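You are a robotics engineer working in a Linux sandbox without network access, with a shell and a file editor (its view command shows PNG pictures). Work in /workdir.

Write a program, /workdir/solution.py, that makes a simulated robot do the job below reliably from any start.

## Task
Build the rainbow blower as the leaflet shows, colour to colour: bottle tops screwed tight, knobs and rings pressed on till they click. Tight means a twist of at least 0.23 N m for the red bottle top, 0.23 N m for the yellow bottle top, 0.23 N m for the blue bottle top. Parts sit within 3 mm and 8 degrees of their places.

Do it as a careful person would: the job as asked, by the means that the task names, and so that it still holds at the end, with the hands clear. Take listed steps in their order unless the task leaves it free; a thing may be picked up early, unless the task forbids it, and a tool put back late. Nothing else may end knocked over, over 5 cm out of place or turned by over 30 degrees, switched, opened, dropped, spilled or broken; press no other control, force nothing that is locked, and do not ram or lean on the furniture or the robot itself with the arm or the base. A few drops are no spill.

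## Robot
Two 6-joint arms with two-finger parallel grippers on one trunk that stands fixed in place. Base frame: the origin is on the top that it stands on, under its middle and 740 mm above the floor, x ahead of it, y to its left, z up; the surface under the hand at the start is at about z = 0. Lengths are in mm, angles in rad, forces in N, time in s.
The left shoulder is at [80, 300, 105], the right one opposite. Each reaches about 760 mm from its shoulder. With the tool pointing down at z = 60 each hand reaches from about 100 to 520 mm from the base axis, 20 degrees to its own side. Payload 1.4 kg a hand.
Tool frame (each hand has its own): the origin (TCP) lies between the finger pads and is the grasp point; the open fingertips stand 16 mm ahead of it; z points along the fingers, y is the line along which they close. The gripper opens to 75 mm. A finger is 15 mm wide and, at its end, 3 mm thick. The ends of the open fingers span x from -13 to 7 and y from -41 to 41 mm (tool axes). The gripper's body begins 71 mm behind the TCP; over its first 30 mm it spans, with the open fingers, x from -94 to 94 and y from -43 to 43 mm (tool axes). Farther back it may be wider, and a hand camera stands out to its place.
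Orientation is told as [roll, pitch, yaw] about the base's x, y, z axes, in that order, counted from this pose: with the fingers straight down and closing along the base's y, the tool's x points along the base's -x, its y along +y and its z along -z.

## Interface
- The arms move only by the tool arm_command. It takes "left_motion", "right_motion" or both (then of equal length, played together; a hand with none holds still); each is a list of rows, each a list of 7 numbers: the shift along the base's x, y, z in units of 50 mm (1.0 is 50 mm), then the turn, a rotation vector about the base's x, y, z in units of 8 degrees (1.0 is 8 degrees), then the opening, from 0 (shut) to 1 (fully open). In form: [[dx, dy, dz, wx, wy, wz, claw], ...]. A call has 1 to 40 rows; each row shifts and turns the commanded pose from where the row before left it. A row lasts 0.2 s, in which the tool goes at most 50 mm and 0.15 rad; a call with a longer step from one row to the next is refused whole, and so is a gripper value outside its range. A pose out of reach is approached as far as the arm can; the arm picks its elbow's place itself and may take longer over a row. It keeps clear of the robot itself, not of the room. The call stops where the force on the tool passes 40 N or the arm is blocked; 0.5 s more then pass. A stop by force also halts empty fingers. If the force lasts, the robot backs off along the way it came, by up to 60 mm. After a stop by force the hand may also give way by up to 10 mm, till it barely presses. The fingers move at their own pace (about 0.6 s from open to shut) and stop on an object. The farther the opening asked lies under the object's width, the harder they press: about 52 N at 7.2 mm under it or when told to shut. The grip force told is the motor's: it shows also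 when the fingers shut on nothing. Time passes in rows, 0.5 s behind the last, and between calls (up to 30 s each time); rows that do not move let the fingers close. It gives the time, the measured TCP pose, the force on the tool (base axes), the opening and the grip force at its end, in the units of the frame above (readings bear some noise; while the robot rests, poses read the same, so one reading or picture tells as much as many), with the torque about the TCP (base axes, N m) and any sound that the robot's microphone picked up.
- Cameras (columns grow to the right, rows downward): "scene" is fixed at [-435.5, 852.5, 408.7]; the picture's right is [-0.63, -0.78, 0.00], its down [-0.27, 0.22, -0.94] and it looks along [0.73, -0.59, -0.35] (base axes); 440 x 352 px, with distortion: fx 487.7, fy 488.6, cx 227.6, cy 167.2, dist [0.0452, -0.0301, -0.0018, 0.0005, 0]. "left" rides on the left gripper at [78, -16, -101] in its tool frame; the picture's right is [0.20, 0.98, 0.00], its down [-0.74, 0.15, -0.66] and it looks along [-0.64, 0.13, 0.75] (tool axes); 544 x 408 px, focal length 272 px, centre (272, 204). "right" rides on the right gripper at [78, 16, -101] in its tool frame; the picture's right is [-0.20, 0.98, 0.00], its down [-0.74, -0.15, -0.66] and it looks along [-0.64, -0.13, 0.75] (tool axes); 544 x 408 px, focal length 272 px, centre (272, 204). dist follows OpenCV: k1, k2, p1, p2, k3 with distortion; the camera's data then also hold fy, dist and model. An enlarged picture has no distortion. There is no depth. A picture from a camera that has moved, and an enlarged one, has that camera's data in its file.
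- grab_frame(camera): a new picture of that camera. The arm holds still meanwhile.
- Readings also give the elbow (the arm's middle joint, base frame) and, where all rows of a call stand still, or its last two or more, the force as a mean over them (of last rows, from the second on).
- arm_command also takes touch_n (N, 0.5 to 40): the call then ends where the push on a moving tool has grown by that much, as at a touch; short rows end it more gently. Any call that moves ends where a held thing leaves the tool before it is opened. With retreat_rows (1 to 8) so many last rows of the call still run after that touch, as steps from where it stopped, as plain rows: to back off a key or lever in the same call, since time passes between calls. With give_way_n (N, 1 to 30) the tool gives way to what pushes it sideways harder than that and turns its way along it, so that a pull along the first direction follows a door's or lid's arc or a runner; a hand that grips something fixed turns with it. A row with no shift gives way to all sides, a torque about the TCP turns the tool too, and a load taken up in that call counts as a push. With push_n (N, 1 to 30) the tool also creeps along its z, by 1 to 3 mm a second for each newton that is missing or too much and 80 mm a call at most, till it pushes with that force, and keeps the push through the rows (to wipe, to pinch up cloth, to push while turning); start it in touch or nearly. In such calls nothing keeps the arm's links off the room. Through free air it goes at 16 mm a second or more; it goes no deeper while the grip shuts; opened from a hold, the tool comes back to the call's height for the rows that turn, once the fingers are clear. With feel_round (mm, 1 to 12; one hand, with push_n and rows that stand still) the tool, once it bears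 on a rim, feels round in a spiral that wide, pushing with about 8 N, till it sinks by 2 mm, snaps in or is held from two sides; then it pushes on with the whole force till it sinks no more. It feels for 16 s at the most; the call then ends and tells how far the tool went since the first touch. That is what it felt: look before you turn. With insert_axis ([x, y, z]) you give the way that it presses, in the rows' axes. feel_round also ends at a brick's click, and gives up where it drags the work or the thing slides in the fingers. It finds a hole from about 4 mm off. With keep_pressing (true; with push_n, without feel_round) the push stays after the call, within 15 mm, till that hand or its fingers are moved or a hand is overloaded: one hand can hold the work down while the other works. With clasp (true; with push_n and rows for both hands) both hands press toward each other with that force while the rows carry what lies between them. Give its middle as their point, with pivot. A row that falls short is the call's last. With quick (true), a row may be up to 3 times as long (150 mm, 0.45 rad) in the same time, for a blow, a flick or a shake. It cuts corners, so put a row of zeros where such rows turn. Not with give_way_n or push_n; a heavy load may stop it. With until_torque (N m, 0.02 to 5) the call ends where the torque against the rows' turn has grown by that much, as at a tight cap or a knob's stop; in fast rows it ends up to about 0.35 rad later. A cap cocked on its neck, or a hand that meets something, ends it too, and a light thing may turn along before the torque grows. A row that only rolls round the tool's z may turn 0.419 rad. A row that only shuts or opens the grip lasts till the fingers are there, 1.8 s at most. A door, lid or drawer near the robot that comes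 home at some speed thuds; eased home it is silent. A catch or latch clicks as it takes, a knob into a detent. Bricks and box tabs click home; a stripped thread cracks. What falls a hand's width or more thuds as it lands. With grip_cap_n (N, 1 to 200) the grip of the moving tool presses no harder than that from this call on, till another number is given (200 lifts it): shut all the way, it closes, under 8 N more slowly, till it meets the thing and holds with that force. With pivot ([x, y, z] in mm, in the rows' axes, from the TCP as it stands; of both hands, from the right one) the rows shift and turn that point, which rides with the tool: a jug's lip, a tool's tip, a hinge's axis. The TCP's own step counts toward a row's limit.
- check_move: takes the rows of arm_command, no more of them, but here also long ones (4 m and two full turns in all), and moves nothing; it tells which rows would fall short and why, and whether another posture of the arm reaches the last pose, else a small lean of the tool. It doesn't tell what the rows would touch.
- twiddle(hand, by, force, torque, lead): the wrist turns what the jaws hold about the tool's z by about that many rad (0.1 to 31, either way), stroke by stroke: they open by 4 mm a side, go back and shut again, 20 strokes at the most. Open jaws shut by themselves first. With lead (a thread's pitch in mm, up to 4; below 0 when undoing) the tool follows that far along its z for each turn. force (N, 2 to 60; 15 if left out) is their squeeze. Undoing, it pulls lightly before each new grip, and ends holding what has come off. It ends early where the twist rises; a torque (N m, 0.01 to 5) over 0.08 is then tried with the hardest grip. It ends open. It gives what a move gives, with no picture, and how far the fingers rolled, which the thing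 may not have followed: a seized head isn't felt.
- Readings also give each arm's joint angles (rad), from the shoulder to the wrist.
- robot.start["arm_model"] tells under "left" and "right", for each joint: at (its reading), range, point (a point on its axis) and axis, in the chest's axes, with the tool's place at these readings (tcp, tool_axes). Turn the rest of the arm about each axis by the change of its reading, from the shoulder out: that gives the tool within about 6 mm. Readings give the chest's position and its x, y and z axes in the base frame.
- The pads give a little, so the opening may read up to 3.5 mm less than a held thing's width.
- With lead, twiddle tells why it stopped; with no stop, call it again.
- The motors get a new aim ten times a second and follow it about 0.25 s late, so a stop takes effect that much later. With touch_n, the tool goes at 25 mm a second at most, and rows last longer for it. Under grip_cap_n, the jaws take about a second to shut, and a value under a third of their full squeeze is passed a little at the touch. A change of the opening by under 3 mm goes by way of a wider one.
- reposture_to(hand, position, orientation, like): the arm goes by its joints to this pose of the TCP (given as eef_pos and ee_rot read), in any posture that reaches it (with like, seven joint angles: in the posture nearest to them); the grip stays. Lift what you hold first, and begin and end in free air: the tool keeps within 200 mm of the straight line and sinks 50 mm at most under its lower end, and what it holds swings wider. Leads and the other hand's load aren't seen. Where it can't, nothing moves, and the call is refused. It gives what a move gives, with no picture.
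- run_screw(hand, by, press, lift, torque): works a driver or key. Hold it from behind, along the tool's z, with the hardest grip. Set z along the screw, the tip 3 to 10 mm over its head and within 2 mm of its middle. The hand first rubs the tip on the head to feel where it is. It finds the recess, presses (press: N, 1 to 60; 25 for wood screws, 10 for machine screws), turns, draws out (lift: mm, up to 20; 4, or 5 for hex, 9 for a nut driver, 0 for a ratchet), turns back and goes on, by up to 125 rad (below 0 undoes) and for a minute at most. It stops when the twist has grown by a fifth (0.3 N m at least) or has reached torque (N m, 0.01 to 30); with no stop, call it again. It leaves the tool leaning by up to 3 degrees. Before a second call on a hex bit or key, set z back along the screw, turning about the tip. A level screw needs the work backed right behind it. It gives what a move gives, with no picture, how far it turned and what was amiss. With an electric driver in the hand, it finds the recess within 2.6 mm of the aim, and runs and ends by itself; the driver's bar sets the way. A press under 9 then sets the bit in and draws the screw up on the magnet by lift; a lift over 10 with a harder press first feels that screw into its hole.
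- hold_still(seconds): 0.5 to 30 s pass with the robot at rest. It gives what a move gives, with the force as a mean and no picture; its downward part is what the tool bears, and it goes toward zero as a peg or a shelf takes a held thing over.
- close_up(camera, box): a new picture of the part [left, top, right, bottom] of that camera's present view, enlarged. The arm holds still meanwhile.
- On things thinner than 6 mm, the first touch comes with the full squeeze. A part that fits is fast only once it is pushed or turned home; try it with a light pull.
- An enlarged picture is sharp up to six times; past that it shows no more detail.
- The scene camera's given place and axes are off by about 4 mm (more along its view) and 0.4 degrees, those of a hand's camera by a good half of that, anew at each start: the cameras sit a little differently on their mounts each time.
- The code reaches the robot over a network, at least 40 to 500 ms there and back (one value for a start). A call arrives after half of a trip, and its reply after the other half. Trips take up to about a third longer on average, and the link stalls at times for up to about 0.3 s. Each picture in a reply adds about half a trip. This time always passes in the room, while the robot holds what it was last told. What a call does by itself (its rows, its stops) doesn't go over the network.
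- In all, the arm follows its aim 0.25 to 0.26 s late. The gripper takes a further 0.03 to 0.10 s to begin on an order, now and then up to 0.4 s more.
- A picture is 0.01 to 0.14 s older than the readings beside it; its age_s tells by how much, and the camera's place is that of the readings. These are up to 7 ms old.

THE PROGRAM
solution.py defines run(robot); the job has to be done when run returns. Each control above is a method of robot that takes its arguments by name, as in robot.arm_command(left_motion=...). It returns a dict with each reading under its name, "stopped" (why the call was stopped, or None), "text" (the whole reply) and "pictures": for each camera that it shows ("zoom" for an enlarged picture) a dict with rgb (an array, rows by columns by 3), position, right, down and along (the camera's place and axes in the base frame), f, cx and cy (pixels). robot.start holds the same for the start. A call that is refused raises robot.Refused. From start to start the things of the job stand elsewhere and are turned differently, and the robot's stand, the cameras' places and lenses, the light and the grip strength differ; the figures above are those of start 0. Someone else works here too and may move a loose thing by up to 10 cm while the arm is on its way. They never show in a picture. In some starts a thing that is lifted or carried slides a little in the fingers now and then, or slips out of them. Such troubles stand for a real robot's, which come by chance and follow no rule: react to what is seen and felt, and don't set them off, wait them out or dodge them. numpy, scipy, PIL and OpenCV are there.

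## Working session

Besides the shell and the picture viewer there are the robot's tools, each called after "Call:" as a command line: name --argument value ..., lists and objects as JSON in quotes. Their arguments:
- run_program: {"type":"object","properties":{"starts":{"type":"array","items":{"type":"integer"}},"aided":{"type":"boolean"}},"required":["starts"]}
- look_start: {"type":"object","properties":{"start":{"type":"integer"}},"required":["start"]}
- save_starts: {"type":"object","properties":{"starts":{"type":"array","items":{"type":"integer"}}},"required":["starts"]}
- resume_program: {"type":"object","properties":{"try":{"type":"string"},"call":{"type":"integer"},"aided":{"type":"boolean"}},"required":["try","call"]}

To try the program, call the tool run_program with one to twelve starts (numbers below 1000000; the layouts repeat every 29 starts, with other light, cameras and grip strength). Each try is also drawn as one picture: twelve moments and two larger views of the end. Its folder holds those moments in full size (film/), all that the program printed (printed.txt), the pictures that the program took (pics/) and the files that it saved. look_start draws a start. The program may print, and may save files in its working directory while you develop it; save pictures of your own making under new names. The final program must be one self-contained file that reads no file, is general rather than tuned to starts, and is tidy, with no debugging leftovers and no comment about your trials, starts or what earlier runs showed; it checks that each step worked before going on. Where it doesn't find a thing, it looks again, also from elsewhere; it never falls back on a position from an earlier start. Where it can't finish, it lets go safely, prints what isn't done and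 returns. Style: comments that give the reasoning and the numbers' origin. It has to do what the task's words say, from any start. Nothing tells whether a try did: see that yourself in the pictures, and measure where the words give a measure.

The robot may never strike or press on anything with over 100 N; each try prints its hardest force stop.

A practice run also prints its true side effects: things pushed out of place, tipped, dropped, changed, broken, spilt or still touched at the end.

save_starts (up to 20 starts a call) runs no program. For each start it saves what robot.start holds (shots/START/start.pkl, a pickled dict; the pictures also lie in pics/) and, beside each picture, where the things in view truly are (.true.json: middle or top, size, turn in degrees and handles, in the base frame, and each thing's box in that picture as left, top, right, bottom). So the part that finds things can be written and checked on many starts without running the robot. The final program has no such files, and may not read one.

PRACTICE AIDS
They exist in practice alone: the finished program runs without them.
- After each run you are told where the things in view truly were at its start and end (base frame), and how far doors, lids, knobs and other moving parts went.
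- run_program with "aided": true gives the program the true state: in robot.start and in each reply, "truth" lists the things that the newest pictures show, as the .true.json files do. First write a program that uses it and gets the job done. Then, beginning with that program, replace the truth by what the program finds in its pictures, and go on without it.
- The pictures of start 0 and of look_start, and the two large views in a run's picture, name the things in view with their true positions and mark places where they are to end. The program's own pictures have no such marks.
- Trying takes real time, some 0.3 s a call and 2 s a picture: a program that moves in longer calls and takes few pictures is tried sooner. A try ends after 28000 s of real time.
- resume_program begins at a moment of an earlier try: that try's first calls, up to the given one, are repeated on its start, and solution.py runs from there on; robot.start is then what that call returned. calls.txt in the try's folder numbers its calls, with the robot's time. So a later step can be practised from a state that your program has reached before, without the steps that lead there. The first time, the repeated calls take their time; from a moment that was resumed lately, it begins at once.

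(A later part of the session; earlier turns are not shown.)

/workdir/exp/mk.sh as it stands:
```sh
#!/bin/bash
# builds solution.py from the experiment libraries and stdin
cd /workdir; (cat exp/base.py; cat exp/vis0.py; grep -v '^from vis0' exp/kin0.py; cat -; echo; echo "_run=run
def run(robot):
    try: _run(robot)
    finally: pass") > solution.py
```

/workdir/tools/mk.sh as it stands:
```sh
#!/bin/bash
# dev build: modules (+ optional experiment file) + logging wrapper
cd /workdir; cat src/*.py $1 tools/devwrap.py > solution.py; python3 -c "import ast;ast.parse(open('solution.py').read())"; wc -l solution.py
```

```bash
cd /workdir && (timeout 500 python3 tools/fake.py 0 0.1 0.1 1 > /tmp/f1.txt 2>&1 & timeout 500 python3 tools/fake.py 8 0.05 0.1 2 > /tmp/f2.txt 2>&1 ; wait); grep -v '^  \.' /tmp/f1.txt | grep -v 'FAKE in'| tail -30; echo; grep -v '^  \.' /tmp/f2.txt | grep -v 'FAKE in'| tail -30
```

```text
['air box [332. 231.   0.]', 'check valve [152. 439.   0.]', 'red terry pad [ 261. -152.    0.]', 'check valve [135. 576.   0.]', 'yellow terry pad [ 421. -127.    0.]', 'check valve [343. 529.   0.]', 'blue terry pad [540. 328.   0.]', 'red knob [189. -19.   0.]', 'red bottle top [174. 278.   0.]', 'red clamp ring [335. 436.   0.]', 'yellow knob [317. -59.   0.]', 'yellow bottle top [124.  31.   0.]', 'yellow clamp ring [ 67. 481.   0.]', 'blue knob [110. -39.   0.]', 'blue bottle top [484.  31.   0.]', 'blue clamp ring [422. 543.   0.]']
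FAKE drop red knob [279. 338.  12.] 90
TROUBLE red knob: the left arm stopped in row 1 (left hand): the held thing left the tool
FAKE move red knob [-48.  63.]
FAKE drop red knob [428. 140.   0.] 0
TROUBLE red knob: the left arm stopped in row 1 (left hand): the held thing left the tool
FAKE move yellow knob [40. 58.]
FAKE drop red knob [431. 222.   0.] 0
TROUBLE red knob: the left arm stopped in row 1 (left hand): the held thing left the tool
FAKE drop red knob [427. 306.   0.] 0
TROUBLE red knob: the left arm stopped in row 1 (left hand): the held thing left the tool
FAKE drop yellow knob [426. 123.   0.] 0
TROUBLE yellow knob: the left arm stopped in row 1 (left hand): the held thing left the tool
FAKE move yellow knob [61. 56.]
TROUBLE yellow knob: the yellow knob is not where it was
FAKE drop yellow knob [429. 222.   0.] 0
TROUBLE yellow knob: the left arm stopped in row 1 (left hand): the held thing left the tool
FAKE drop yellow knob [492. 230.  12.] 90
TROUBLE yellow knob: the left arm stopped in row 1 (left hand): the held thing left the tool
FAKE move yellow knob [ 63. -38.]
TROUBLE yellow knob: the yellow knob is not where it was
FAKE move red terry pad [-18.   9.]
FAKE drop yellow knob [359. 154.   0.] 0
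TROUBLE yellow knob: the left arm stopped in row 1 (left hand): the held thing left the tool
TROUBLE yellow knob: neither arm can get it to its place
TROUBLE yellow knob: neither arm can get it to its place
Not done: yellow knob, red valve, yellow valve, blue valve, red bottle, yellow bottle, blue bottle, red pad, yellow pad, blue pad, red ring, yellow ring, blue ring
305 113.44639801979065

['air box [322.  50.   0.]', 'check valve [140. 364.   0.]', 'red terry pad [162. -17.   0.]', 'check valve [ 72. 140.   0.]', 'yellow terry pad [ 255. -164.    0.]', 'check valve [518. 189.   0.]', 'blue terry pad [ 262. -317.    0.]', 'red knob [ 468. -223.    0.]', 'red bottle top [ 505. -147.    0.]', 'red clamp ring [424. 290.   0.]', 'yellow knob [ 403. -166.    0.]', 'yellow bottle top [384. 135.   8.]', 'yellow clamp ring [159. 133.   0.]', 'blue knob [ 182. -102.    0.]', 'blue bottle top [528. 374.   0.]', 'blue clamp ring [269. 264.   0.]']
FAKE drop yellow knob [265.  60.   0.] 0
TROUBLE yellow knob: the right arm stopped in row 1 (right hand): the held thing left the tool
TROUBLE yellow knob: it has not been found
TROUBLE yellow knob: it has not been found
TROUBLE yellow knob: it has not been found
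TROUBLE yellow knob: it has not been found
TROUBLE yellow knob: it has not been found
TROUBLE yellow knob: it has not been found
TROUBLE yellow knob: it has not been found
Not done: yellow knob, red valve, yellow valve, blue valve, red bottle, yellow bottle, blue bottle, red pad, yellow pad, blue pad, red ring, yellow ring, blue ring
416 86.74991989135742
```

```bash
cd /workdir && tools/mk.sh && cp solution.py runs/021_solution.py
```

```text
2158 solution.py
```

Call:
run_program --starts '[3,4,6,8,21,2,5,7,9,10,14,16]' --aided true

```text
start 3: the program ran to its end; ended at 1003 s after 757 calls; force stops 0; side effects: none; picture: runs/021_start3/film.png
truly, at the start (base frame, mm): air box middle [310.0, -147.0, 23.0], turned -98.0 degrees; check valve middle [492.0, 112.0, 14.0], turned 151.0 degrees; red terry pad middle [160.0, -377.0, 7.0], turned 61.0 degrees; check valve middle [216.0, 154.0, 14.0], turned 164.0 degrees; yellow terry pad middle [352.0, -378.0, 7.0], turned -23.0 degrees; check valve middle [213.0, 238.0, 14.0], turned 105.0 degrees; blue terry pad middle [207.0, -462.0, 7.0], turned -159.0 degrees; red bottle top middle [135.0, -182.0, 42.0], turned -178.0 degrees; red clamp ring middle [375.0, 84.0, 11.0], turned 64.0 degrees; yellow tap knob middle [525.0, -475.0, 10.0], turned 21.0 degrees; yellow bottle top middle [455.0, -394.0, 42.0], turned -101.0 degrees; yellow clamp ring middle [139.0, -43.0, 11.0], turned 128.0 degrees; blue tap knob middle [313.0, -536.0, 10.0], turned -155.0 degrees; blue bottle top middle [517.0, -162.0, 42.0], turned -1.0 degrees; blue clamp ring middle [383.0, 232.0, 11.0], turned 31.0 degrees; bottle top holder middle [445.0, -150.0, 11.0], turned -90.0 degrees
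truly, at the end (base frame, mm): air box middle [311.0, -149.0, 23.0], turned -99.0 degrees; check valve middle [348.0, -48.0, 46.0], turned 126.0 degrees; red terry pad middle [348.0, -49.0, 119.0], turned -179.0 degrees; check valve middle [334.0, -142.0, 46.0], turned 124.0 degrees; yellow terry pad middle [334.0, -142.0, 119.0], turned 20.0 degrees; check valve middle [321.0, -236.0, 46.0], turned 43.0 degrees; blue terry pad middle [320.0, -237.0, 119.0], turned -93.0 degrees; red tap knob middle [290.0, -40.0, 42.0], turned 171.0 degrees; red bottle top middle [348.0, -48.0, 77.0], turned -80.0 degrees; red clamp ring middle [348.0, -48.0, 119.0], turned 63.0 degrees; yellow tap knob middle [276.0, -134.0, 42.0], turned 65.0 degrees; yellow bottle top middle [334.0, -142.0, 77.0], turned 34.0 degrees; yellow clamp ring middle [334.0, -142.0, 119.0], turned 75.0 degrees; blue tap knob middle [262.0, -228.0, 42.0], turned -95.0 degrees; blue bottle top middle [320.0, -236.0, 77.0], turned 73.0 degrees; blue clamp ring middle [320.0, -236.0, 119.0], turned -8.0 degrees
The blower is built.
real 1618 cpu 57 sim 1003 calls 757

start 4: the program ran to its end; ended at 1090 s after 768 calls; force stops 0; side effects: none; picture: runs/021_start4/film.png
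truly, at the start (base frame, mm): air box middle [308.0, -74.0, 23.0], turned -95.0 degrees; check valve middle [323.0, 245.0, 14.0], turned 173.0 degrees; red terry pad middle [115.0, -178.0, 7.0], turned -37.0 degrees; check valve middle [334.0, 382.0, 14.0], turned 63.0 degrees; yellow terry pad middle [185.0, -286.0, 7.0], turned -22.0 degrees; check valve middle [375.0, 162.0, 14.0], turned -159.0 degrees; blue terry pad middle [368.0, -338.0, 7.0], turned 33.0 degrees; red tap knob middle [197.0, -88.0, 10.0], turned -167.0 degrees; red bottle top middle [436.0, -32.0, 48.0], turned -94.0 degrees; red clamp ring middle [428.0, 254.0, 11.0], turned -43.0 degrees; yellow tap knob middle [243.0, -419.0, 10.0], turned -173.0 degrees; yellow bottle top middle [146.0, 16.0, 42.0], turned -9.0 degrees; yellow clamp ring middle [121.0, 146.0, 11.0], turned -39.0 degrees; blue tap knob middle [487.0, -264.0, 10.0], turned -79.0 degrees; blue bottle top middle [495.0, 36.0, 42.0], turned -75.0 degrees; blue clamp ring middle [181.0, 256.0, 11.0], turned -157.0 degrees
truly, at the end (base frame, mm): air box middle [309.0, -75.0, 23.0], turned -95.0 degrees; check valve middle [341.0, 27.0, 46.0], turned 144.0 degrees; red terry pad middle [341.0, 28.0, 119.0], turned 31.0 degrees; check valve middle [331.0, -67.0, 46.0], turned -3.0 degrees; yellow terry pad middle [331.0, -67.0, 119.0], turned 48.0 degrees; check valve middle [323.0, -161.0, 46.0], turned 163.0 degrees; blue terry pad middle [322.0, -161.0, 119.0], turned 72.0 degrees; red tap knob middle [282.0, 33.0, 42.0], turned -172.0 degrees; red bottle top middle [341.0, 28.0, 77.0], turned -31.0 degrees; red clamp ring middle [341.0, 28.0, 119.0], turned -79.0 degrees; yellow tap knob middle [273.0, -61.0, 42.0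], turned -95.0 degrees; yellow bottle top middle [332.0, -67.0, 77.0], turned 69.0 degrees; yellow clamp ring middle [332.0, -67.0, 119.0], turned -105.0 degrees; blue tap knob middle [264.0, -156.0, 42.0], turned -48.0 degrees; blue bottle top middle [323.0, -162.0, 77.0], turned -28.0 degrees; blue clamp ring middle [323.0, -162.0, 119.0], turned 69.0 degrees
blue ring: the left hand is held up short of its aim | The blower is built.
real 1696 cpu 64 sim 1090 calls 768

start 6: the program ran to its end; ended at 458 s after 356 calls; force stops 0; side effects: none; picture: runs/021_start6/film.png
truly, at the start (base frame, mm): air box middle [326.0, 100.0, 23.0], turned -88.0 degrees; check valve middle [508.0, 53.0, 14.0], turned 173.0 degrees; red terry pad middle [403.0, -281.0, 7.0], turned 20.0 degrees; check valve middle [318.0, 334.0, 14.0], turned 95.0 degrees; yellow terry pad middle [410.0, -139.0, 7.0], turned -167.0 degrees; check valve middle [266.0, 308.0, 14.0], turned -153.0 degrees; blue terry pad middle [177.0, -178.0, 7.0], turned -22.0 degrees; red tap knob middle [406.0, -201.0, 10.0], turned 1.0 degrees; red bottle top middle [134.0, -67.0, 42.0], turned 35.0 degrees; red clamp ring middle [305.0, 486.0, 11.0], turned 88.0 degrees; yellow tap knob middle [479.0, -176.0, 10.0], turned 136.0 degrees; yellow bottle top middle [314.0, -287.0, 42.0], turned -155.0 degrees; yellow clamp ring middle [204.0, 159.0, 11.0], turned -81.0 degrees; blue tap knob middle [276.0, -169.0, 10.0], turned -154.0 degrees; blue bottle top middle [491.0, 237.0, 42.0], turned -69.0 degrees; blue clamp ring middle [393.0, 375.0, 11.0], turned 13.0 degrees
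truly, at the end (base frame, mm): air box middle [364.0, -79.0, 23.0], turned -68.0 degrees; check valve middle [508.0, 53.0, 14.0], turned 173.0 degrees; red terry pad middle [403.0, -281.0, 7.0], turned 20.0 degrees; check valve middle [318.0, 334.0, 14.0], turned 95.0 degrees; yellow terry pad middle [434.0, -214.0, 7.0], turned -174.0 degrees; check valve middle [266.0, 308.0, 14.0], turned -153.0 degrees; blue terry pad middle [177.0, -178.0, 7.0], turned -22.0 degrees; red tap knob middle [298.0, -138.0, 10.0], turned 94.0 degrees; red bottle top middle [134.0, -67.0, 42.0], turned 33.0 degrees; red clamp ring middle [305.0, 486.0, 11.0], turned 88.0 degrees; yellow tap knob middle [326.0, -84.0, 42.0], turned -139.0 degrees; yellow bottle top middle [314.0, -287.0, 42.0], turned -155.0 degrees; yellow clamp ring middle [204.0, 159.0, 11.0], turned -81.0 degrees; blue tap knob middle [362.0, -172.0, 42.0], turned -110.0 degrees; blue bottle top middle [491.0, 237.0, 42.0], turned -69.0 degrees; bottle top holder middle [451.0, 50.0, 11.0], turned -87.0 degrees
red knob: the left hand is held up short of its aim | red knob: the air box was not where it had been | red knob: the air box was not where it had been | red knob: the air box was not where it had been | red knob: the air box was not where it had been | red knob: the left hand is held up short of it
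real 751 cpu 51 sim 458 calls 356

start 8: the program ran to its end; ended at 1629 s after 966 calls; force stops 0; side effects: none; picture: runs/021_start8/film.png
truly, at the start (base frame, mm): air box middle [300.0, 40.0, 23.0], turned -90.0 degrees; check valve middle [140.0, 364.0, 14.0], turned -131.0 degrees; red terry pad middle [162.0, -17.0, 7.0], turned 159.0 degrees; check valve middle [72.0, 140.0, 14.0], turned -112.0 degrees; yellow terry pad middle [255.0, -164.0, 7.0], turned -131.0 degrees; check valve middle [518.0, 189.0, 14.0], turned 4.0 degrees; blue terry pad middle [262.0, -317.0, 7.0], turned 89.0 degrees; red tap knob middle [468.0, -223.0, 10.0], turned 45.0 degrees; red bottle top middle [505.0, -147.0, 42.0], turned 104.0 degrees; red clamp ring middle [424.0, 290.0, 11.0], turned 179.0 degrees; yellow tap knob middle [403.0, -166.0, 10.0], turned -151.0 degrees; yellow bottle top middle [382.0, 157.0, 42.0], turned -163.0 degrees; yellow clamp ring middle [159.0, 133.0, 11.0], turned -151.0 degrees; blue tap knob middle [182.0, -102.0, 10.0], turned -128.0 degrees; blue bottle top middle [528.0, 374.0, 42.0], turned -175.0 degrees; blue clamp ring middle [269.0, 264.0, 11.0], turned 99.0 degrees
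truly, at the end (base frame, mm): air box middle [299.0, 32.0, 23.0], turned -89.0 degrees; red terry pad middle [319.0, 138.0, 119.0], turned -162.0 degrees; check valve middle [322.0, -53.0, 46.0], turned -112.0 degrees; blue terry pad middle [324.0, -52.0, 122.0], turned 157.0 degrees; red bottle top middle [319.0, 138.0, 77.0], turned 159.0 degrees; red clamp ring middle [424.0, 290.0, 11.0], turned 179.0 degrees; yellow tap knob middle [262.0, 42.0, 42.0], turned -110.0 degrees; yellow clamp ring middle [159.0, 133.0, 11.0], turned -151.0 degrees; blue tap knob middle [264.0, -53.0, 42.0], turned -135.0 degrees; blue bottle top middle [323.0, -52.0, 77.0], turned 163.0 degrees; blue clamp ring middle [269.0, 264.0, 11.0], turned 99.0 degrees; bottle top holder middle [445.0, 50.0, 11.0], turned -90.0 degrees
yellow bottle: the yellow bottle top is not where it was | blue pad: the blue terry pad sits 3 mm and 6 degrees off | blue pad: the blue terry pad is not where it was | blue pad: neither arm can get it to its place | blue pad: it has not been found | blue pad: it has not been found | blue pad: it ha
real 2333 cpu 171 sim 1629 calls 966

start 21: the program ran to its end; ended at 1622 s after 881 calls; force stops 0; side effects: none; picture: runs/021_start21/film.png
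truly, at the start (base frame, mm): air box middle [195.0, 62.0, 23.0], turned -69.0 degrees; check valve middle [199.0, 282.0, 14.0], turned -6.0 degrees; red terry pad middle [337.0, -169.0, 7.0], turned -16.0 degrees; check valve middle [421.0, 278.0, 14.0], turned 127.0 degrees; yellow terry pad middle [320.0, -276.0, 7.0], turned 82.0 degrees; check valve middle [396.0, 373.0, 14.0], turned -1.0 degrees; blue terry pad middle [158.0, -178.0, 7.0], turned -133.0 degrees; red tap knob middle [233.0, -166.0, 10.0], turned -114.0 degrees; red bottle top middle [398.0, 67.0, 48.0], turned -86.0 degrees; red clamp ring middle [318.0, 389.0, 11.0], turned -91.0 degrees; yellow tap knob middle [499.0, -87.0, 10.0], turned 151.0 degrees; yellow bottle top middle [526.0, -2.0, 42.0], turned -20.0 degrees; yellow clamp ring middle [298.0, 279.0, 11.0], turned 60.0 degrees; blue tap knob middle [56.0, -181.0, 10.0], turned 89.0 degrees; blue bottle top middle [509.0, 140.0, 42.0], turned -94.0 degrees; blue clamp ring middle [163.0, 399.0, 11.0], turned -104.0 degrees
truly, at the end (base frame, mm): air box middle [215.0, 60.0, 23.0], turned -77.0 degrees; check valve middle [256.0, -18.0, 46.0], turned -100.0 degrees; red terry pad middle [213.0, 167.0, 119.0], turned 90.0 degrees; yellow terry pad middle [235.0, 77.0, 123.0], turned 92.0 degrees; blue terry pad middle [255.0, -18.0, 119.0], turned -108.0 degrees; red tap knob middle [155.0, 154.0, 42.0], turned -70.0 degrees; red bottle top middle [213.0, 167.0, 77.0], turned -41.0 degrees; yellow tap knob middle [177.0, 62.0, 42.0], turned -152.0 degrees; yellow bottle top middle [234.0, 75.0, 77.0], turned 23.0 degrees; yellow clamp ring middle [298.0, 279.0, 11.0], turned 60.0 degrees; blue tap knob middle [198.0, -31.0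, 42.0], turned 37.0 degrees; blue bottle top middle [255.0, -18.0, 77.0], turned -73.0 degrees; blue clamp ring middle [163.0, 399.0, 11.0], turned -104.0 degrees; bottle top holder middle [398.0, 67.0, 11.0], turned -86.0 degrees
red pad: the fingers closed to 0 mm, not on the red terry pad | yellow pad: the yellow terry pad is not where it was | yellow pad: the air box was not where it had been | yellow pad: the yellow terry pad sits 4 mm and 8 degrees off | yellow pad: the yellow terry pad is not where it was | yellow pad:
real 2203 cpu 168 sim 1622 calls 881

start 2: the program ran to its end; ended at 896 s after 687 calls; force stops 0; side effects: none; picture: runs/021_start2/film.png
truly, at the start (base frame, mm): air box middle [317.0, 282.0, 23.0], turned -95.0 degrees; check valve middle [206.0, 274.0, 14.0], turned 92.0 degrees; red terry pad middle [251.0, -176.0, 7.0], turned -102.0 degrees; check valve middle [174.0, 157.0, 14.0], turned -68.0 degrees; yellow terry pad middle [140.0, -69.0, 7.0], turned -132.0 degrees; blue terry pad middle [377.0, -84.0, 7.0], turned 26.0 degrees; red tap knob middle [125.0, 58.0, 10.0], turned -100.0 degrees; red bottle top middle [506.0, 147.0, 42.0], turned 77.0 degrees; red clamp ring middle [236.0, 619.0, 11.0], turned 61.0 degrees; yellow tap knob middle [441.0, -16.0, 10.0], turned -105.0 degrees; yellow bottle top middle [306.0, 14.0, 42.0], turned 86.0 degrees; yellow clamp ring middle [433.0, 665.0, 11.0], turned 169.0 degrees; blue tap knob middle [496.0, 41.0, 10.0], turned -178.0 degrees; blue bottle top middle [503.0, 462.0, 42.0], turned -29.0 degrees; bottle top holder middle [469.0, 322.0, 11.0], turned -96.0 degrees; leaflet middle [672.0, 359.0, 133.0], turned -93.0 degrees
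truly, at the end (base frame, mm): air box middle [318.0, 281.0, 23.0], turned -96.0 degrees; check valve middle [350.0, 383.0, 46.0], turned 85.0 degrees; red terry pad middle [351.0, 384.0, 119.0], turned -6.0 degrees; yellow terry pad middle [340.0, 289.0, 119.0], turned -48.0 degrees; check valve middle [340.0, 288.0, 46.0], turned -35.0 degrees; blue terry pad middle [331.0, 195.0, 119.0], turned 57.0 degrees; red tap knob middle [292.0, 390.0, 42.0], turned -1.0 degrees; red bottle top middle [351.0, 383.0, 77.0], turned -152.0 degrees; red clamp ring middle [351.0, 383.0, 119.0], turned 10.0 degrees; yellow tap knob middle [282.0, 295.0, 42.0], turned -56.0 degrees; yellow bottle top middle [341.0, 289.0, 77.0], turned -136.0 degrees; yellow clamp ring middle [341.0, 289.0, 119.0], turned 118.0 degrees; blue tap knob middle [272.0, 201.0, 42.0], turned -176.0 degrees; blue bottle top middle [331.0, 194.0, 77.0], turned 10.0 degrees; blue clamp ring middle [331.0, 194.0, 119.0], turned -140.0 degrees; bottle top holder middle [469.0, 322.0, 11.0], turned -96.0 degrees
The blower is built.
real 1533 cpu 54 sim 896 calls 687

start 5: the program ran to its end; ended at 1706 s after 1007 calls; force stops 0; side effects: none; picture: runs/021_start5/film.png
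truly, at the start (base frame, mm): air box middle [324.0, -128.0, 23.0], turned -96.0 degrees; check valve middle [374.0, 217.0, 14.0], turned 173.0 degrees; red terry pad middle [197.0, -278.0, 7.0], turned 178.0 degrees; check valve middle [303.0, 188.0, 14.0], turned 4.0 degrees; yellow terry pad middle [512.0, -299.0, 7.0], turned 144.0 degrees; check valve middle [522.0, 171.0, 14.0], turned -121.0 degrees; red tap knob middle [293.0, -502.0, 10.0], turned -129.0 degrees; red bottle top middle [522.0, -78.0, 42.0], turned 125.0 degrees; yellow tap knob middle [280.0, -383.0, 10.0], turned 93.0 degrees; yellow bottle top middle [515.0, -198.0, 42.0], turned 99.0 degrees; yellow clamp ring middle [228.0, 174.0, 11.0], turned -56.0 degrees; blue tap knob middle [458.0, -448.0, 10.0], turned -137.0 degrees; blue bottle top middle [417.0, 79.0, 42.0], turned 10.0 degrees; blue clamp ring middle [242.0, 320.0, 11.0], turned 159.0 degrees; bottle top holder middle [445.0, -100.0, 11.0], turned -90.0 degrees; leaflet middle [691.0, -20.0, 133.0], turned -90.0 degrees
truly, at the end (base frame, mm): air box middle [335.0, -120.0, 23.0], turned -100.0 degrees; check valve middle [374.0, -21.0, 46.0], turned 134.0 degrees; red terry pad middle [375.0, -21.0, 119.0], turned -107.0 degrees; check valve middle [343.0, -208.0, 46.0], turned -52.0 degrees; yellow terry pad middle [359.0, -114.0, 119.0], turned 180.0 degrees; check valve middle [359.0, -114.0, 46.0], turned -171.0 degrees; blue terry pad middle [343.0, -208.0, 119.0], turned 110.0 degrees; red tap knob middle [316.0, -11.0, 42.0], turned -50.0 degrees; red bottle top middle [375.0, -21.0, 77.0], turned -167.0 degrees; red clamp ring middle [327.0, 95.0, 11.0], turned -88.0 degrees; yellow tap knob middle [300.0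, -104.0, 42.0], turned 150.0 degrees; yellow bottle top middle [358.0, -114.0, 77.0], turned 172.0 degrees; yellow clamp ring middle [228.0, 174.0, 11.0], turned -56.0 degrees; blue tap knob middle [284.0, -198.0, 42.0], turned -94.0 degrees; blue bottle top middle [342.0, -208.0, 77.0], turned 32.0 degrees; blue clamp ring middle [242.0, 320.0, 11.0], turned 159.0 degrees
red bottle: the air box was not where it had been | red pad: the red terry pad is not seen in its place | red pad: it has not been found | red pad: it has not been found | red pad: it has not been found | red pad: it has not been found | red pad: it has not been found | red pad: the red terry pad is
real 2286 cpu 136 sim 1706 calls 1007

start 7: the program ran to its end; ended at 930 s after 710 calls; force stops 0; side effects: none; picture: runs/021_start7/film.png
truly, at the start (base frame, mm): air box middle [300.0, -260.0, 23.0], turned -90.0 degrees; red terry pad middle [359.0, -484.0, 7.0], turned 104.0 degrees; check valve middle [398.0, 29.0, 14.0], turned -81.0 degrees; yellow terry pad middle [441.0, -524.0, 7.0], turned -17.0 degrees; check valve middle [425.0, 109.0, 14.0], turned 13.0 degrees; blue terry pad middle [525.0, -594.0, 7.0], turned 169.0 degrees; red tap knob middle [266.0, -495.0, 10.0], turned 135.0 degrees; red bottle top middle [127.0, -458.0, 42.0], turned -142.0 degrees; red clamp ring middle [501.0, 64.0, 11.0], turned -7.0 degrees; yellow tap knob middle [322.0, -605.0, 10.0], turned 67.0 degrees; yellow bottle top middle [510.0, -413.0, 42.0], turned -136.0 degrees; blue tap knob middle [157.0, -607.0, 10.0], turned 109.0 degrees; blue bottle top middle [172.0, -314.0, 42.0], turned -14.0 degrees; blue clamp ring middle [528.0, -109.0, 11.0], turned 79.0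 degrees; bottle top holder middle [445.0, -250.0, 11.0], turned -90.0 degrees
truly, at the end (base frame, mm): air box middle [300.0, -260.0, 23.0], turned -91.0 degrees; check valve middle [321.0, -345.0, 46.0], turned -110.0 degrees; red terry pad middle [323.0, -155.0, 119.0], turned 171.0 degrees; check valve middle [323.0, -156.0, 46.0], turned -97.0 degrees; yellow terry pad middle [322.0, -250.0, 119.0], turned 26.0 degrees; check valve middle [322.0, -251.0, 46.0], turned -27.0 degrees; blue terry pad middle [321.0, -345.0, 119.0], turned -170.0 degrees; red tap knob middle [265.0, -155.0, 42.0], turned -144.0 degrees; red bottle top middle [324.0, -156.0, 77.0], turned 37.0 degrees; red clamp ring middle [324.0, -156.0, 119.0], turned -16.0 degrees; yellow tap knob middle [263.0, -250.0, 42.0], turned 164.0 degrees; yellow bottle top middle [322.0, -251.0, 77.0], turned -25.0 degrees; yellow clamp ring middle [322.0, -251.0, 119.0], turned -47.0 degrees; blue tap knob middle [262.0, -345.0, 42.0], turned 167.0 degrees; blue bottle top middle [321.0, -346.0, 77.0], turned 121.0 degrees; blue clamp ring middle [321.0, -346.0, 119.0], turned 48.0 degrees
yellow knob: the yellow knob is not where it was | yellow knob: the yellow knob is not where it was | The blower is built.
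real 1507 cpu 63 sim 930 calls 710

start 9: the program ran to its end; ended at 1365 s after 847 calls; force stops 0; side effects: none; picture: runs/021_start9/film.png
truly, at the start (base frame, mm): air box middle [324.0, -64.0, 23.0], turned -93.0 degrees; check valve middle [313.0, 293.0, 14.0], turned -164.0 degrees; red terry pad middle [362.0, -336.0, 7.0], turned 86.0 degrees; check valve middle [218.0, 55.0, 14.0], turned -59.0 degrees; yellow terry pad middle [521.0, -70.0, 7.0], turned 40.0 degrees; check valve middle [244.0, 286.0, 14.0], turned -156.0 degrees; blue terry pad middle [447.0, -270.0, 7.0], turned -136.0 degrees; red tap knob middle [153.0, -12.0, 10.0], turned 127.0 degrees; red bottle top middle [485.0, 45.0, 42.0], turned 80.0 degrees; red clamp ring middle [162.0, 155.0, 11.0], turned 48.0 degrees; yellow tap knob middle [285.0, -453.0, 10.0], turned 108.0 degrees; yellow bottle top middle [256.0, -362.0, 42.0], turned -159.0 degrees; yellow clamp ring middle [514.0, 249.0, 11.0], turned 140.0 degrees; blue tap knob middle [205.0, -277.0, 10.0], turned -39.0 degrees; blue bottle top middle [327.0, 183.0, 42.0], turned 117.0 degrees; blue clamp ring middle [460.0, 129.0, 11.0], turned 168.0 degrees
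truly, at the end (base frame, mm): air box middle [330.0, -63.0, 23.0], turned -92.0 degrees; check valve middle [355.0, 41.0, 46.0], turned 156.0 degrees; red terry pad middle [355.0, 42.0, 119.0], turned 145.0 degrees; check valve middle [349.0, -148.0, 46.0], turned -99.0 degrees; yellow terry pad middle [352.0, -53.0, 119.0], turned 61.0 degrees; check valve middle [353.0, -53.0, 46.0], turned 125.0 degrees; blue terry pad middle [350.0, -149.0, 119.0], turned -116.0 degrees; red tap knob middle [296.0, 43.0, 42.0], turned 117.0 degrees; red bottle top middle [355.0, 41.0, 77.0], turned 144.0 degrees; red clamp ring middle [355.0, 41.0, 119.0], turned 32.0 degrees; yellow tap knob middle [294.0, -52.0, 42.0], turned -178.0 degrees; yellow bottle top middle [353.0, -54.0, 77.0], turned -49.0 degrees; yellow clamp ring middle [353.0, -54.0, 119.0], turned 48.0 degrees; blue tap knob middle [291.0, -147.0, 42.0], turned -71.0 degrees; blue bottle top middle [350.0, -148.0, 77.0], turned 117.0 degrees; blue clamp ring middle [350.0, -148.0, 119.0], turned 113.0 degrees
blue ring: the air box was not where it had been | yellow ring: the left hand is held up short of its aim | The blower is built.
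real 2077 cpu 73 sim 1364 calls 847

start 10: the program ran to its end; ended at 1410 s after 806 calls; force stops 1, the hardest at 40 N; side effects: none; picture: runs/021_start10/film.png
truly, at the start (base frame, mm): air box middle [225.0, -76.0, 23.0], turned 141.0 degrees; check valve middle [470.0, 95.0, 14.0], turned -86.0 degrees; red terry pad middle [408.0, -434.0, 7.0], turned -7.0 degrees; check valve middle [109.0, 114.0, 14.0], turned 70.0 degrees; yellow terry pad middle [305.0, -457.0, 7.0], turned 177.0 degrees; check valve middle [228.0, 238.0, 14.0], turned -78.0 degrees; blue terry pad middle [338.0, -330.0, 7.0], turned -133.0 degrees; red tap knob middle [554.0, -231.0, 10.0], turned 93.0 degrees; red bottle top middle [433.0, 38.0, 42.0], turned 87.0 degrees; red clamp ring middle [321.0, 353.0, 11.0], turned 166.0 degrees; yellow tap knob middle [477.0, -284.0, 10.0], turned -3.0 degrees; yellow bottle top middle [549.0, -169.0, 42.0], turned -75.0 degrees; yellow clamp ring middle [401.0, 151.0, 11.0], turned 7.0 degrees; blue tap knob middle [178.0, -426.0, 10.0], turned 109.0 degrees; blue bottle top middle [535.0, 152.0, 42.0], turned 65.0 degrees; blue clamp ring middle [264.0, 123.0, 11.0], turned -6.0 degrees
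truly, at the end (base frame, mm): air box middle [228.0, -75.0, 23.0], turned 138.0 degrees; check valve middle [220.0, -97.0, 46.0], turned 172.0 degrees; red terry pad middle [291.0, -162.0, 119.0], turned 47.0 degrees; yellow terry pad middle [220.0, -98.0, 119.0], turned -90.0 degrees; check valve middle [291.0, -161.0, 46.0], turned -150.0 degrees; red tap knob middle [331.0, -117.0, 42.0], turned 57.0 degrees; red bottle top middle [292.0, -161.0, 77.0], turned 151.0 degrees; red clamp ring middle [292.0, -161.0, 119.0], turned 70.0 degrees; yellow tap knob middle [260.0, -54.0, 42.0], turned 52.0 degrees; yellow bottle top middle [221.0, -98.0, 77.0], turned 53.0 degrees; yellow clamp ring middle [221.0, -98.0, 119.0], turned -41.0 degrees; blue bottle top middle [150.0, -35.0, 77.0], turned 23.0 degrees; blue clamp ring middle [150.0, -35.0, 119.0], turned -40.0 degrees; bottle top holder middle [442.0, -109.0, 11.0], turned -88.0 degrees
red knob: the red knob is not where it was | red knob: the right arm stopped in row 1 (right hand): the force on th | The blower is built.
real 2155 cpu 69 sim 1409 calls 806

start 14: the program ran to its end; ended at 1082 s after 800 calls; force stops 0; side effects: none; picture: runs/021_start14/film.png
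truly, at the start (base frame, mm): air box middle [319.0, -203.0, 23.0], turned -88.0 degrees; check valve middle [342.0, 117.0, 14.0], turned 179.0 degrees; red terry pad middle [275.0, -402.0, 7.0], turned -24.0 degrees; check valve middle [421.0, 28.0, 14.0], turned 17.0 degrees; yellow terry pad middle [90.0, -499.0, 7.0], turned -93.0 degrees; check valve middle [75.0, 39.0, 14.0], turned 102.0 degrees; blue terry pad middle [511.0, -413.0, 7.0], turned 12.0 degrees; red tap knob middle [205.0, -427.0, 10.0], turned -82.0 degrees; red bottle top middle [524.0, -175.0, 42.0], turned -155.0 degrees; red clamp ring middle [511.0, 85.0, 11.0], turned 63.0 degrees; yellow tap knob middle [445.0, -378.0, 10.0], turned -86.0 degrees; yellow bottle top middle [182.0, -261.0, 42.0], turned -91.0 degrees; yellow clamp ring middle [146.0, -72.0, 11.0], turned 94.0 degrees; blue tap knob middle [164.0, -196.0, 10.0], turned 171.0 degrees; blue bottle top middle [288.0, 44.0, 42.0], turned 20.0 degrees; blue clamp ring middle [87.0, 144.0, 11.0], turned 119.0 degrees
truly, at the end (base frame, mm): air box middle [318.0, -203.0, 23.0], turned -89.0 degrees; check valve middle [340.0, -192.0, 46.0], turned 157.0 degrees; red terry pad middle [338.0, -97.0, 119.0], turned 37.0 degrees; check valve middle [338.0, -97.0, 46.0], turned -17.0 degrees; yellow terry pad middle [340.0, -192.0, 119.0], turned 29.0 degrees; check valve middle [343.0, -287.0, 46.0], turned 27.0 degrees; blue terry pad middle [342.0, -287.0, 119.0], turned 36.0 degrees; red tap knob middle [279.0, -99.0, 42.0], turned 9.0 degrees; red bottle top middle [338.0, -97.0, 77.0], turned -78.0 degrees; red clamp ring middle [338.0, -97.0, 119.0], turned 24.0 degrees; yellow tap knob middle [281.0, -194.0, 42.0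], turned -55.0 degrees; yellow bottle top middle [340.0, -192.0, 77.0], turned 45.0 degrees; yellow clamp ring middle [340.0, -192.0, 119.0], turned 42.0 degrees; blue tap knob middle [283.0, -289.0, 42.0], turned 101.0 degrees; blue bottle top middle [342.0, -287.0, 77.0], turned 51.0 degrees; blue clamp ring middle [342.0, -287.0, 119.0], turned 16.0 degrees
blue knob: the blue knob is not where it was | blue knob: the blue knob is not where it was | blue knob: the blue knob is not where it was | blue knob: the blue knob sits 3 mm and 1 degrees off | The blower is built.
real 1713 cpu 74 sim 1082 calls 800

start 16: the program ran to its end; ended at 1616 s after 789 calls; force stops 0; side effects: none; picture: runs/021_start16/film.png
truly, at the start (base frame, mm): air box middle [279.0, -174.0, 23.0], turned -88.0 degrees; check valve middle [131.0, 70.0, 14.0], turned -164.0 degrees; red terry pad middle [542.0, -433.0, 7.0], turned -166.0 degrees; check valve middle [250.0, 232.0, 14.0], turned 31.0 degrees; yellow terry pad middle [495.0, -347.0, 7.0], turned -95.0 degrees; blue terry pad middle [409.0, -355.0, 7.0], turned -69.0 degrees; red tap knob middle [231.0, -388.0, 10.0], turned -164.0 degrees; red bottle top middle [320.0, -465.0, 42.0], turned 114.0 degrees; red clamp ring middle [293.0, 85.0, 11.0], turned -151.0 degrees; yellow bottle top middle [430.0, -465.0, 42.0], turned -158.0 degrees; yellow clamp ring middle [425.0, 213.0, 11.0], turned -21.0 degrees; blue tap knob middle [248.0, -463.0, 10.0], turned -39.0 degrees; blue bottle top middle [522.0, -200.0, 42.0], turned 95.0 degrees; blue clamp ring middle [518.0, 33.0, 11.0], turned 105.0 degrees; bottle top holder middle [445.0, -150.0, 11.0], turned -90.0 degrees
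truly, at the end (base frame, mm): air box middle [279.0, -174.0, 23.0], turned -88.0 degrees; check valve middle [304.0, -258.0, 46.0], turned 122.0 degrees; red terry pad middle [298.0, -68.0, 122.0], turned -98.0 degrees; check valve middle [297.0, -68.0, 46.0], turned -21.0 degrees; yellow terry pad middle [301.0, -163.0, 119.0], turned -56.0 degrees; check valve middle [300.0, -163.0, 46.0], turned -85.0 degrees; blue terry pad middle [304.0, -259.0, 119.0], turned -52.0 degrees; red bottle top middle [297.0, -69.0, 77.0], turned -65.0 degrees; red clamp ring middle [293.0, 85.0, 11.0], turned -151.0 degrees; yellow tap knob middle [242.0, -166.0, 42.0], turned -20.0 degrees; yellow bottle top middle [301.0, -163.0, 77.0], turned -22.0 degrees; blue tap knob middle [245.0, -261.0, 42.0], turned -51.0 degrees; blue bottle top middle [304.0, -258.0, 77.0], turned 164.0 degrees; blue clamp ring middle [518.0, 33.0, 11.0], turned 105.0 degrees; bottle top holder middle [445.0, -150.0, 11.0], turned -90.0 degrees
red pad: the red terry pad sits 3 mm and 6 degrees off | red pad: the red terry pad is not where it was | red pad: the red terry pad is not where it was | red pad: it has not been found | red pad: the red terry pad is not where it was | red pad: the red terry pad is not where it was | red pad: it ha
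real 2180 cpu 166 sim 1616 calls 789
```

```bash
cd /workdir; cat tools/seg.sh tools/hist.py; for s in 6 8 21 5 16 10 14 9 7 4; do echo == $s; grep -n 'TROUBLE' runs/021_start$s/out.txt | cut -c1-150 | head -14; done
```

```text
#!/bin/bash
# seg.sh run from to [exclude-regex]
awk -F'[][]' -v lo=$2 -v hi=$3 '{split($2,a," "); if (a[1]>=lo && a[1]<=hi) print}' /workdir/runs/$1/out.txt | grep -vE "${4:-trim|settle|turn}" | sed -E 's/^\[ *([0-9]+) +[0-9.]+\] +\.? ?/\1 /' | cut -c1-140
"""hist.py run name-substring: prints the calls at which a thing's true pose changed"""
import json,sys,pickle,numpy as np
run,key=sys.argv[1],sys.argv[2]
L=[json.loads(l) for l in open(f'/workdir/runs/{run}/log.jsonl')]
last={}
lo=int(sys.argv[3]) if len(sys.argv)>3 else 0; hi=int(sys.argv[4]) if len(sys.argv)>4 else 10**9
for r in L:
    for t in r.get('truth') or []:
        if key in t['name']:
            d={k:v for k,v in t.items() if k not in('box','name','size','handles') and 'box' not in k}
            s=json.dumps(d)
            c=np.array(t.get('middle',t.get('top',t.get('centre',[0,0,0]))),float)
            if t['name'] not in last or np.abs(last[t['name']]-c).max()>1.5:
                if lo<=r['n']<=hi: print(r['n'],r['call'],t['name'],s[:200])
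                last[t['name']]=c
== 6
159:[ 178  230.3] TROUBLE red knob: the left hand is held up short of its aim
214:[ 219  284.0] TROUBLE red knob: the air box was not where it had been
240:[ 251  323.1] TROUBLE red knob: the air box was not where it had been
264:[ 281  360.0] TROUBLE red knob: the air box was not where it had been
288:[ 311  401.4] TROUBLE red knob: the air box was not where it had been
321:[ 322  416.4] TROUBLE red knob: the left hand is held up short of its aim
347:[ 327  420.6] TROUBLE red knob: there is no room for the red knob there
361:[ 338  434.1] TROUBLE red knob: the left arm stopped in row 2 (left hand): the arm was blocked; the commanded pose is now the measured one
== 8
286:[ 314  442.8] TROUBLE yellow bottle: the yellow bottle top is not where it was
698:[ 752 1105.3] TROUBLE blue pad: the blue terry pad sits 3 mm and 6 degrees off
707:[ 762 1118.9] TROUBLE blue pad: the blue terry pad is not where it was
720:[ 777 1150.8] TROUBLE blue pad: neither arm can get it to its place
750:[ 814 1258.6] TROUBLE blue pad: it has not been found
782:[ 855 1365.6] TROUBLE blue pad: it has not been found
813:[ 892 1455.8] TROUBLE blue pad: it has not been found
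842:[ 929 1545.2] TROUBLE blue pad: it has not been found
872:[ 965 1625.0] TROUBLE blue pad: it has not been found
== 21
558:[ 612  992.3] TROUBLE red pad: the fingers closed to 0 mm, not on the red terry pad
603:[ 657 1072.2] TROUBLE yellow pad: the yellow terry pad is not where it was
619:[ 675 1102.9] TROUBLE yellow pad: the air box was not where it had been
655:[ 713 1153.3] TROUBLE yellow pad: the yellow terry pad sits 4 mm and 8 degrees off
663:[ 721 1166.5] TROUBLE yellow pad: the yellow terry pad is not where it was
700:[ 765 1302.6] TROUBLE yellow pad: the yellow terry pad is not where it was
732:[ 805 1413.2] TROUBLE yellow pad: it has not been found
763:[ 841 1507.1] TROUBLE yellow pad: it has not been found
795:[ 880 1619.3] TROUBLE yellow pad: it has not been found
== 5
360:[ 396  543.1] TROUBLE red bottle: the air box was not where it had been
588:[ 642  909.8] TROUBLE red pad: the red terry pad is not seen in its place
617:[ 678 1002.1] TROUBLE red pad: it has not been found
648:[ 717 1096.4] TROUBLE red pad: it has not been found
678:[ 754 1184.9] TROUBLE red pad: it has not been found
820:[ 918 1512.4] TROUBLE red pad: it has not been found
850:[ 954 1589.9] TROUBLE red pad: it has not been found
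861:[ 967 1615.4] TROUBLE red pad: the red terry pad is not where it was
891:[1006 1699.9] TROUBLE red pad: it has not been found
== 16
609:[ 639 1173.6] TROUBLE red pad: the red terry pad sits 3 mm and 6 degrees off
619:[ 650 1192.5] TROUBLE red pad: the red terry pad is not where it was
627:[ 659 1216.2] TROUBLE red pad: the red terry pad is not where it was
660:[ 696 1331.5] TROUBLE red pad: it has not been found
669:[ 705 1355.2] TROUBLE red pad: the red terry pad is not where it was
691:[ 731 1441.2] TROUBLE red pad: the red terry pad is not where it was
725:[ 771 1560.0] TROUBLE red pad: it has not been found
741:[ 788 1612.3] TROUBLE red pad: the red terry pad is not where it was
== 10
64:[  79  152.2] TROUBLE red knob: the red knob is not where it was
110:[ 120  220.4] TROUBLE red knob: the right arm stopped in row 1 (right hand): the force on the tool passed its limit at 40 N (the readings are from
== 14
81:[  92  134.5] TROUBLE blue knob: the blue knob is not where it was
94:[ 104  159.7] TROUBLE blue knob: the blue knob is not where it was
107:[ 116  187.1] TROUBLE blue knob: the blue knob is not where it was
182:[ 156  255.0] TROUBLE blue knob: the blue knob sits 3 mm and 1 degrees off
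== 9
678:[ 717 1178.0] TROUBLE blue ring: the air box was not where it had been
764:[ 803 1299.7] TROUBLE yellow ring: the left hand is held up short of its aim
== 7
63:[  79  114.3] TROUBLE yellow knob: the yellow knob is not where it was
71:[  86  126.5] TROUBLE yellow knob: the yellow knob is not where it was
== 4
669:[ 716 1022.0] TROUBLE blue ring: the left hand is held up short of its aim
```

```bash
cd /workdir && python3 tools/hist.py 021_start6 'air box'; python3 tools/hist.py 021_start6 'yellow terry'
```

```text
1 arm_command air box {"centre": [326.0, 100.0, 23.0], "yaw": -88.0, "tilt": 0, "foot_top_z": [0.0, 46.0]}
165 arm_command air box {"centre": [318.0, 103.0, 23.0], "yaw": -85.0, "tilt": 0, "foot_top_z": [0.0, 46.0]}
181 arm_command air box {"centre": [356.0, -81.0, 23.0], "yaw": -70.0, "tilt": 0, "foot_top_z": [0.0, 46.0]}
347 arm_command air box {"centre": [359.0, -81.0, 23.0], "yaw": -69.0, "tilt": 0, "foot_top_z": [0.0, 46.0]}
349 arm_command air box {"centre": [361.0, -80.0, 23.0], "yaw": -69.0, "tilt": 0, "foot_top_z": [0.0, 46.0]}
353 arm_command air box {"centre": [363.0, -80.0, 23.0], "yaw": -68.0, "tilt": 0, "foot_top_z": [0.0, 46.0]}
1 arm_command yellow terry pad {"centre": [410.0, -139.0, 7.0], "yaw": -167.0, "tilt": 0, "foot_top_z": [0.0, 13.0]}
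181 arm_command yellow terry pad {"centre": [433.0, -214.0, 7.0], "yaw": -174.0, "tilt": 0, "foot_top_z": [0.0, 13.0]}
```

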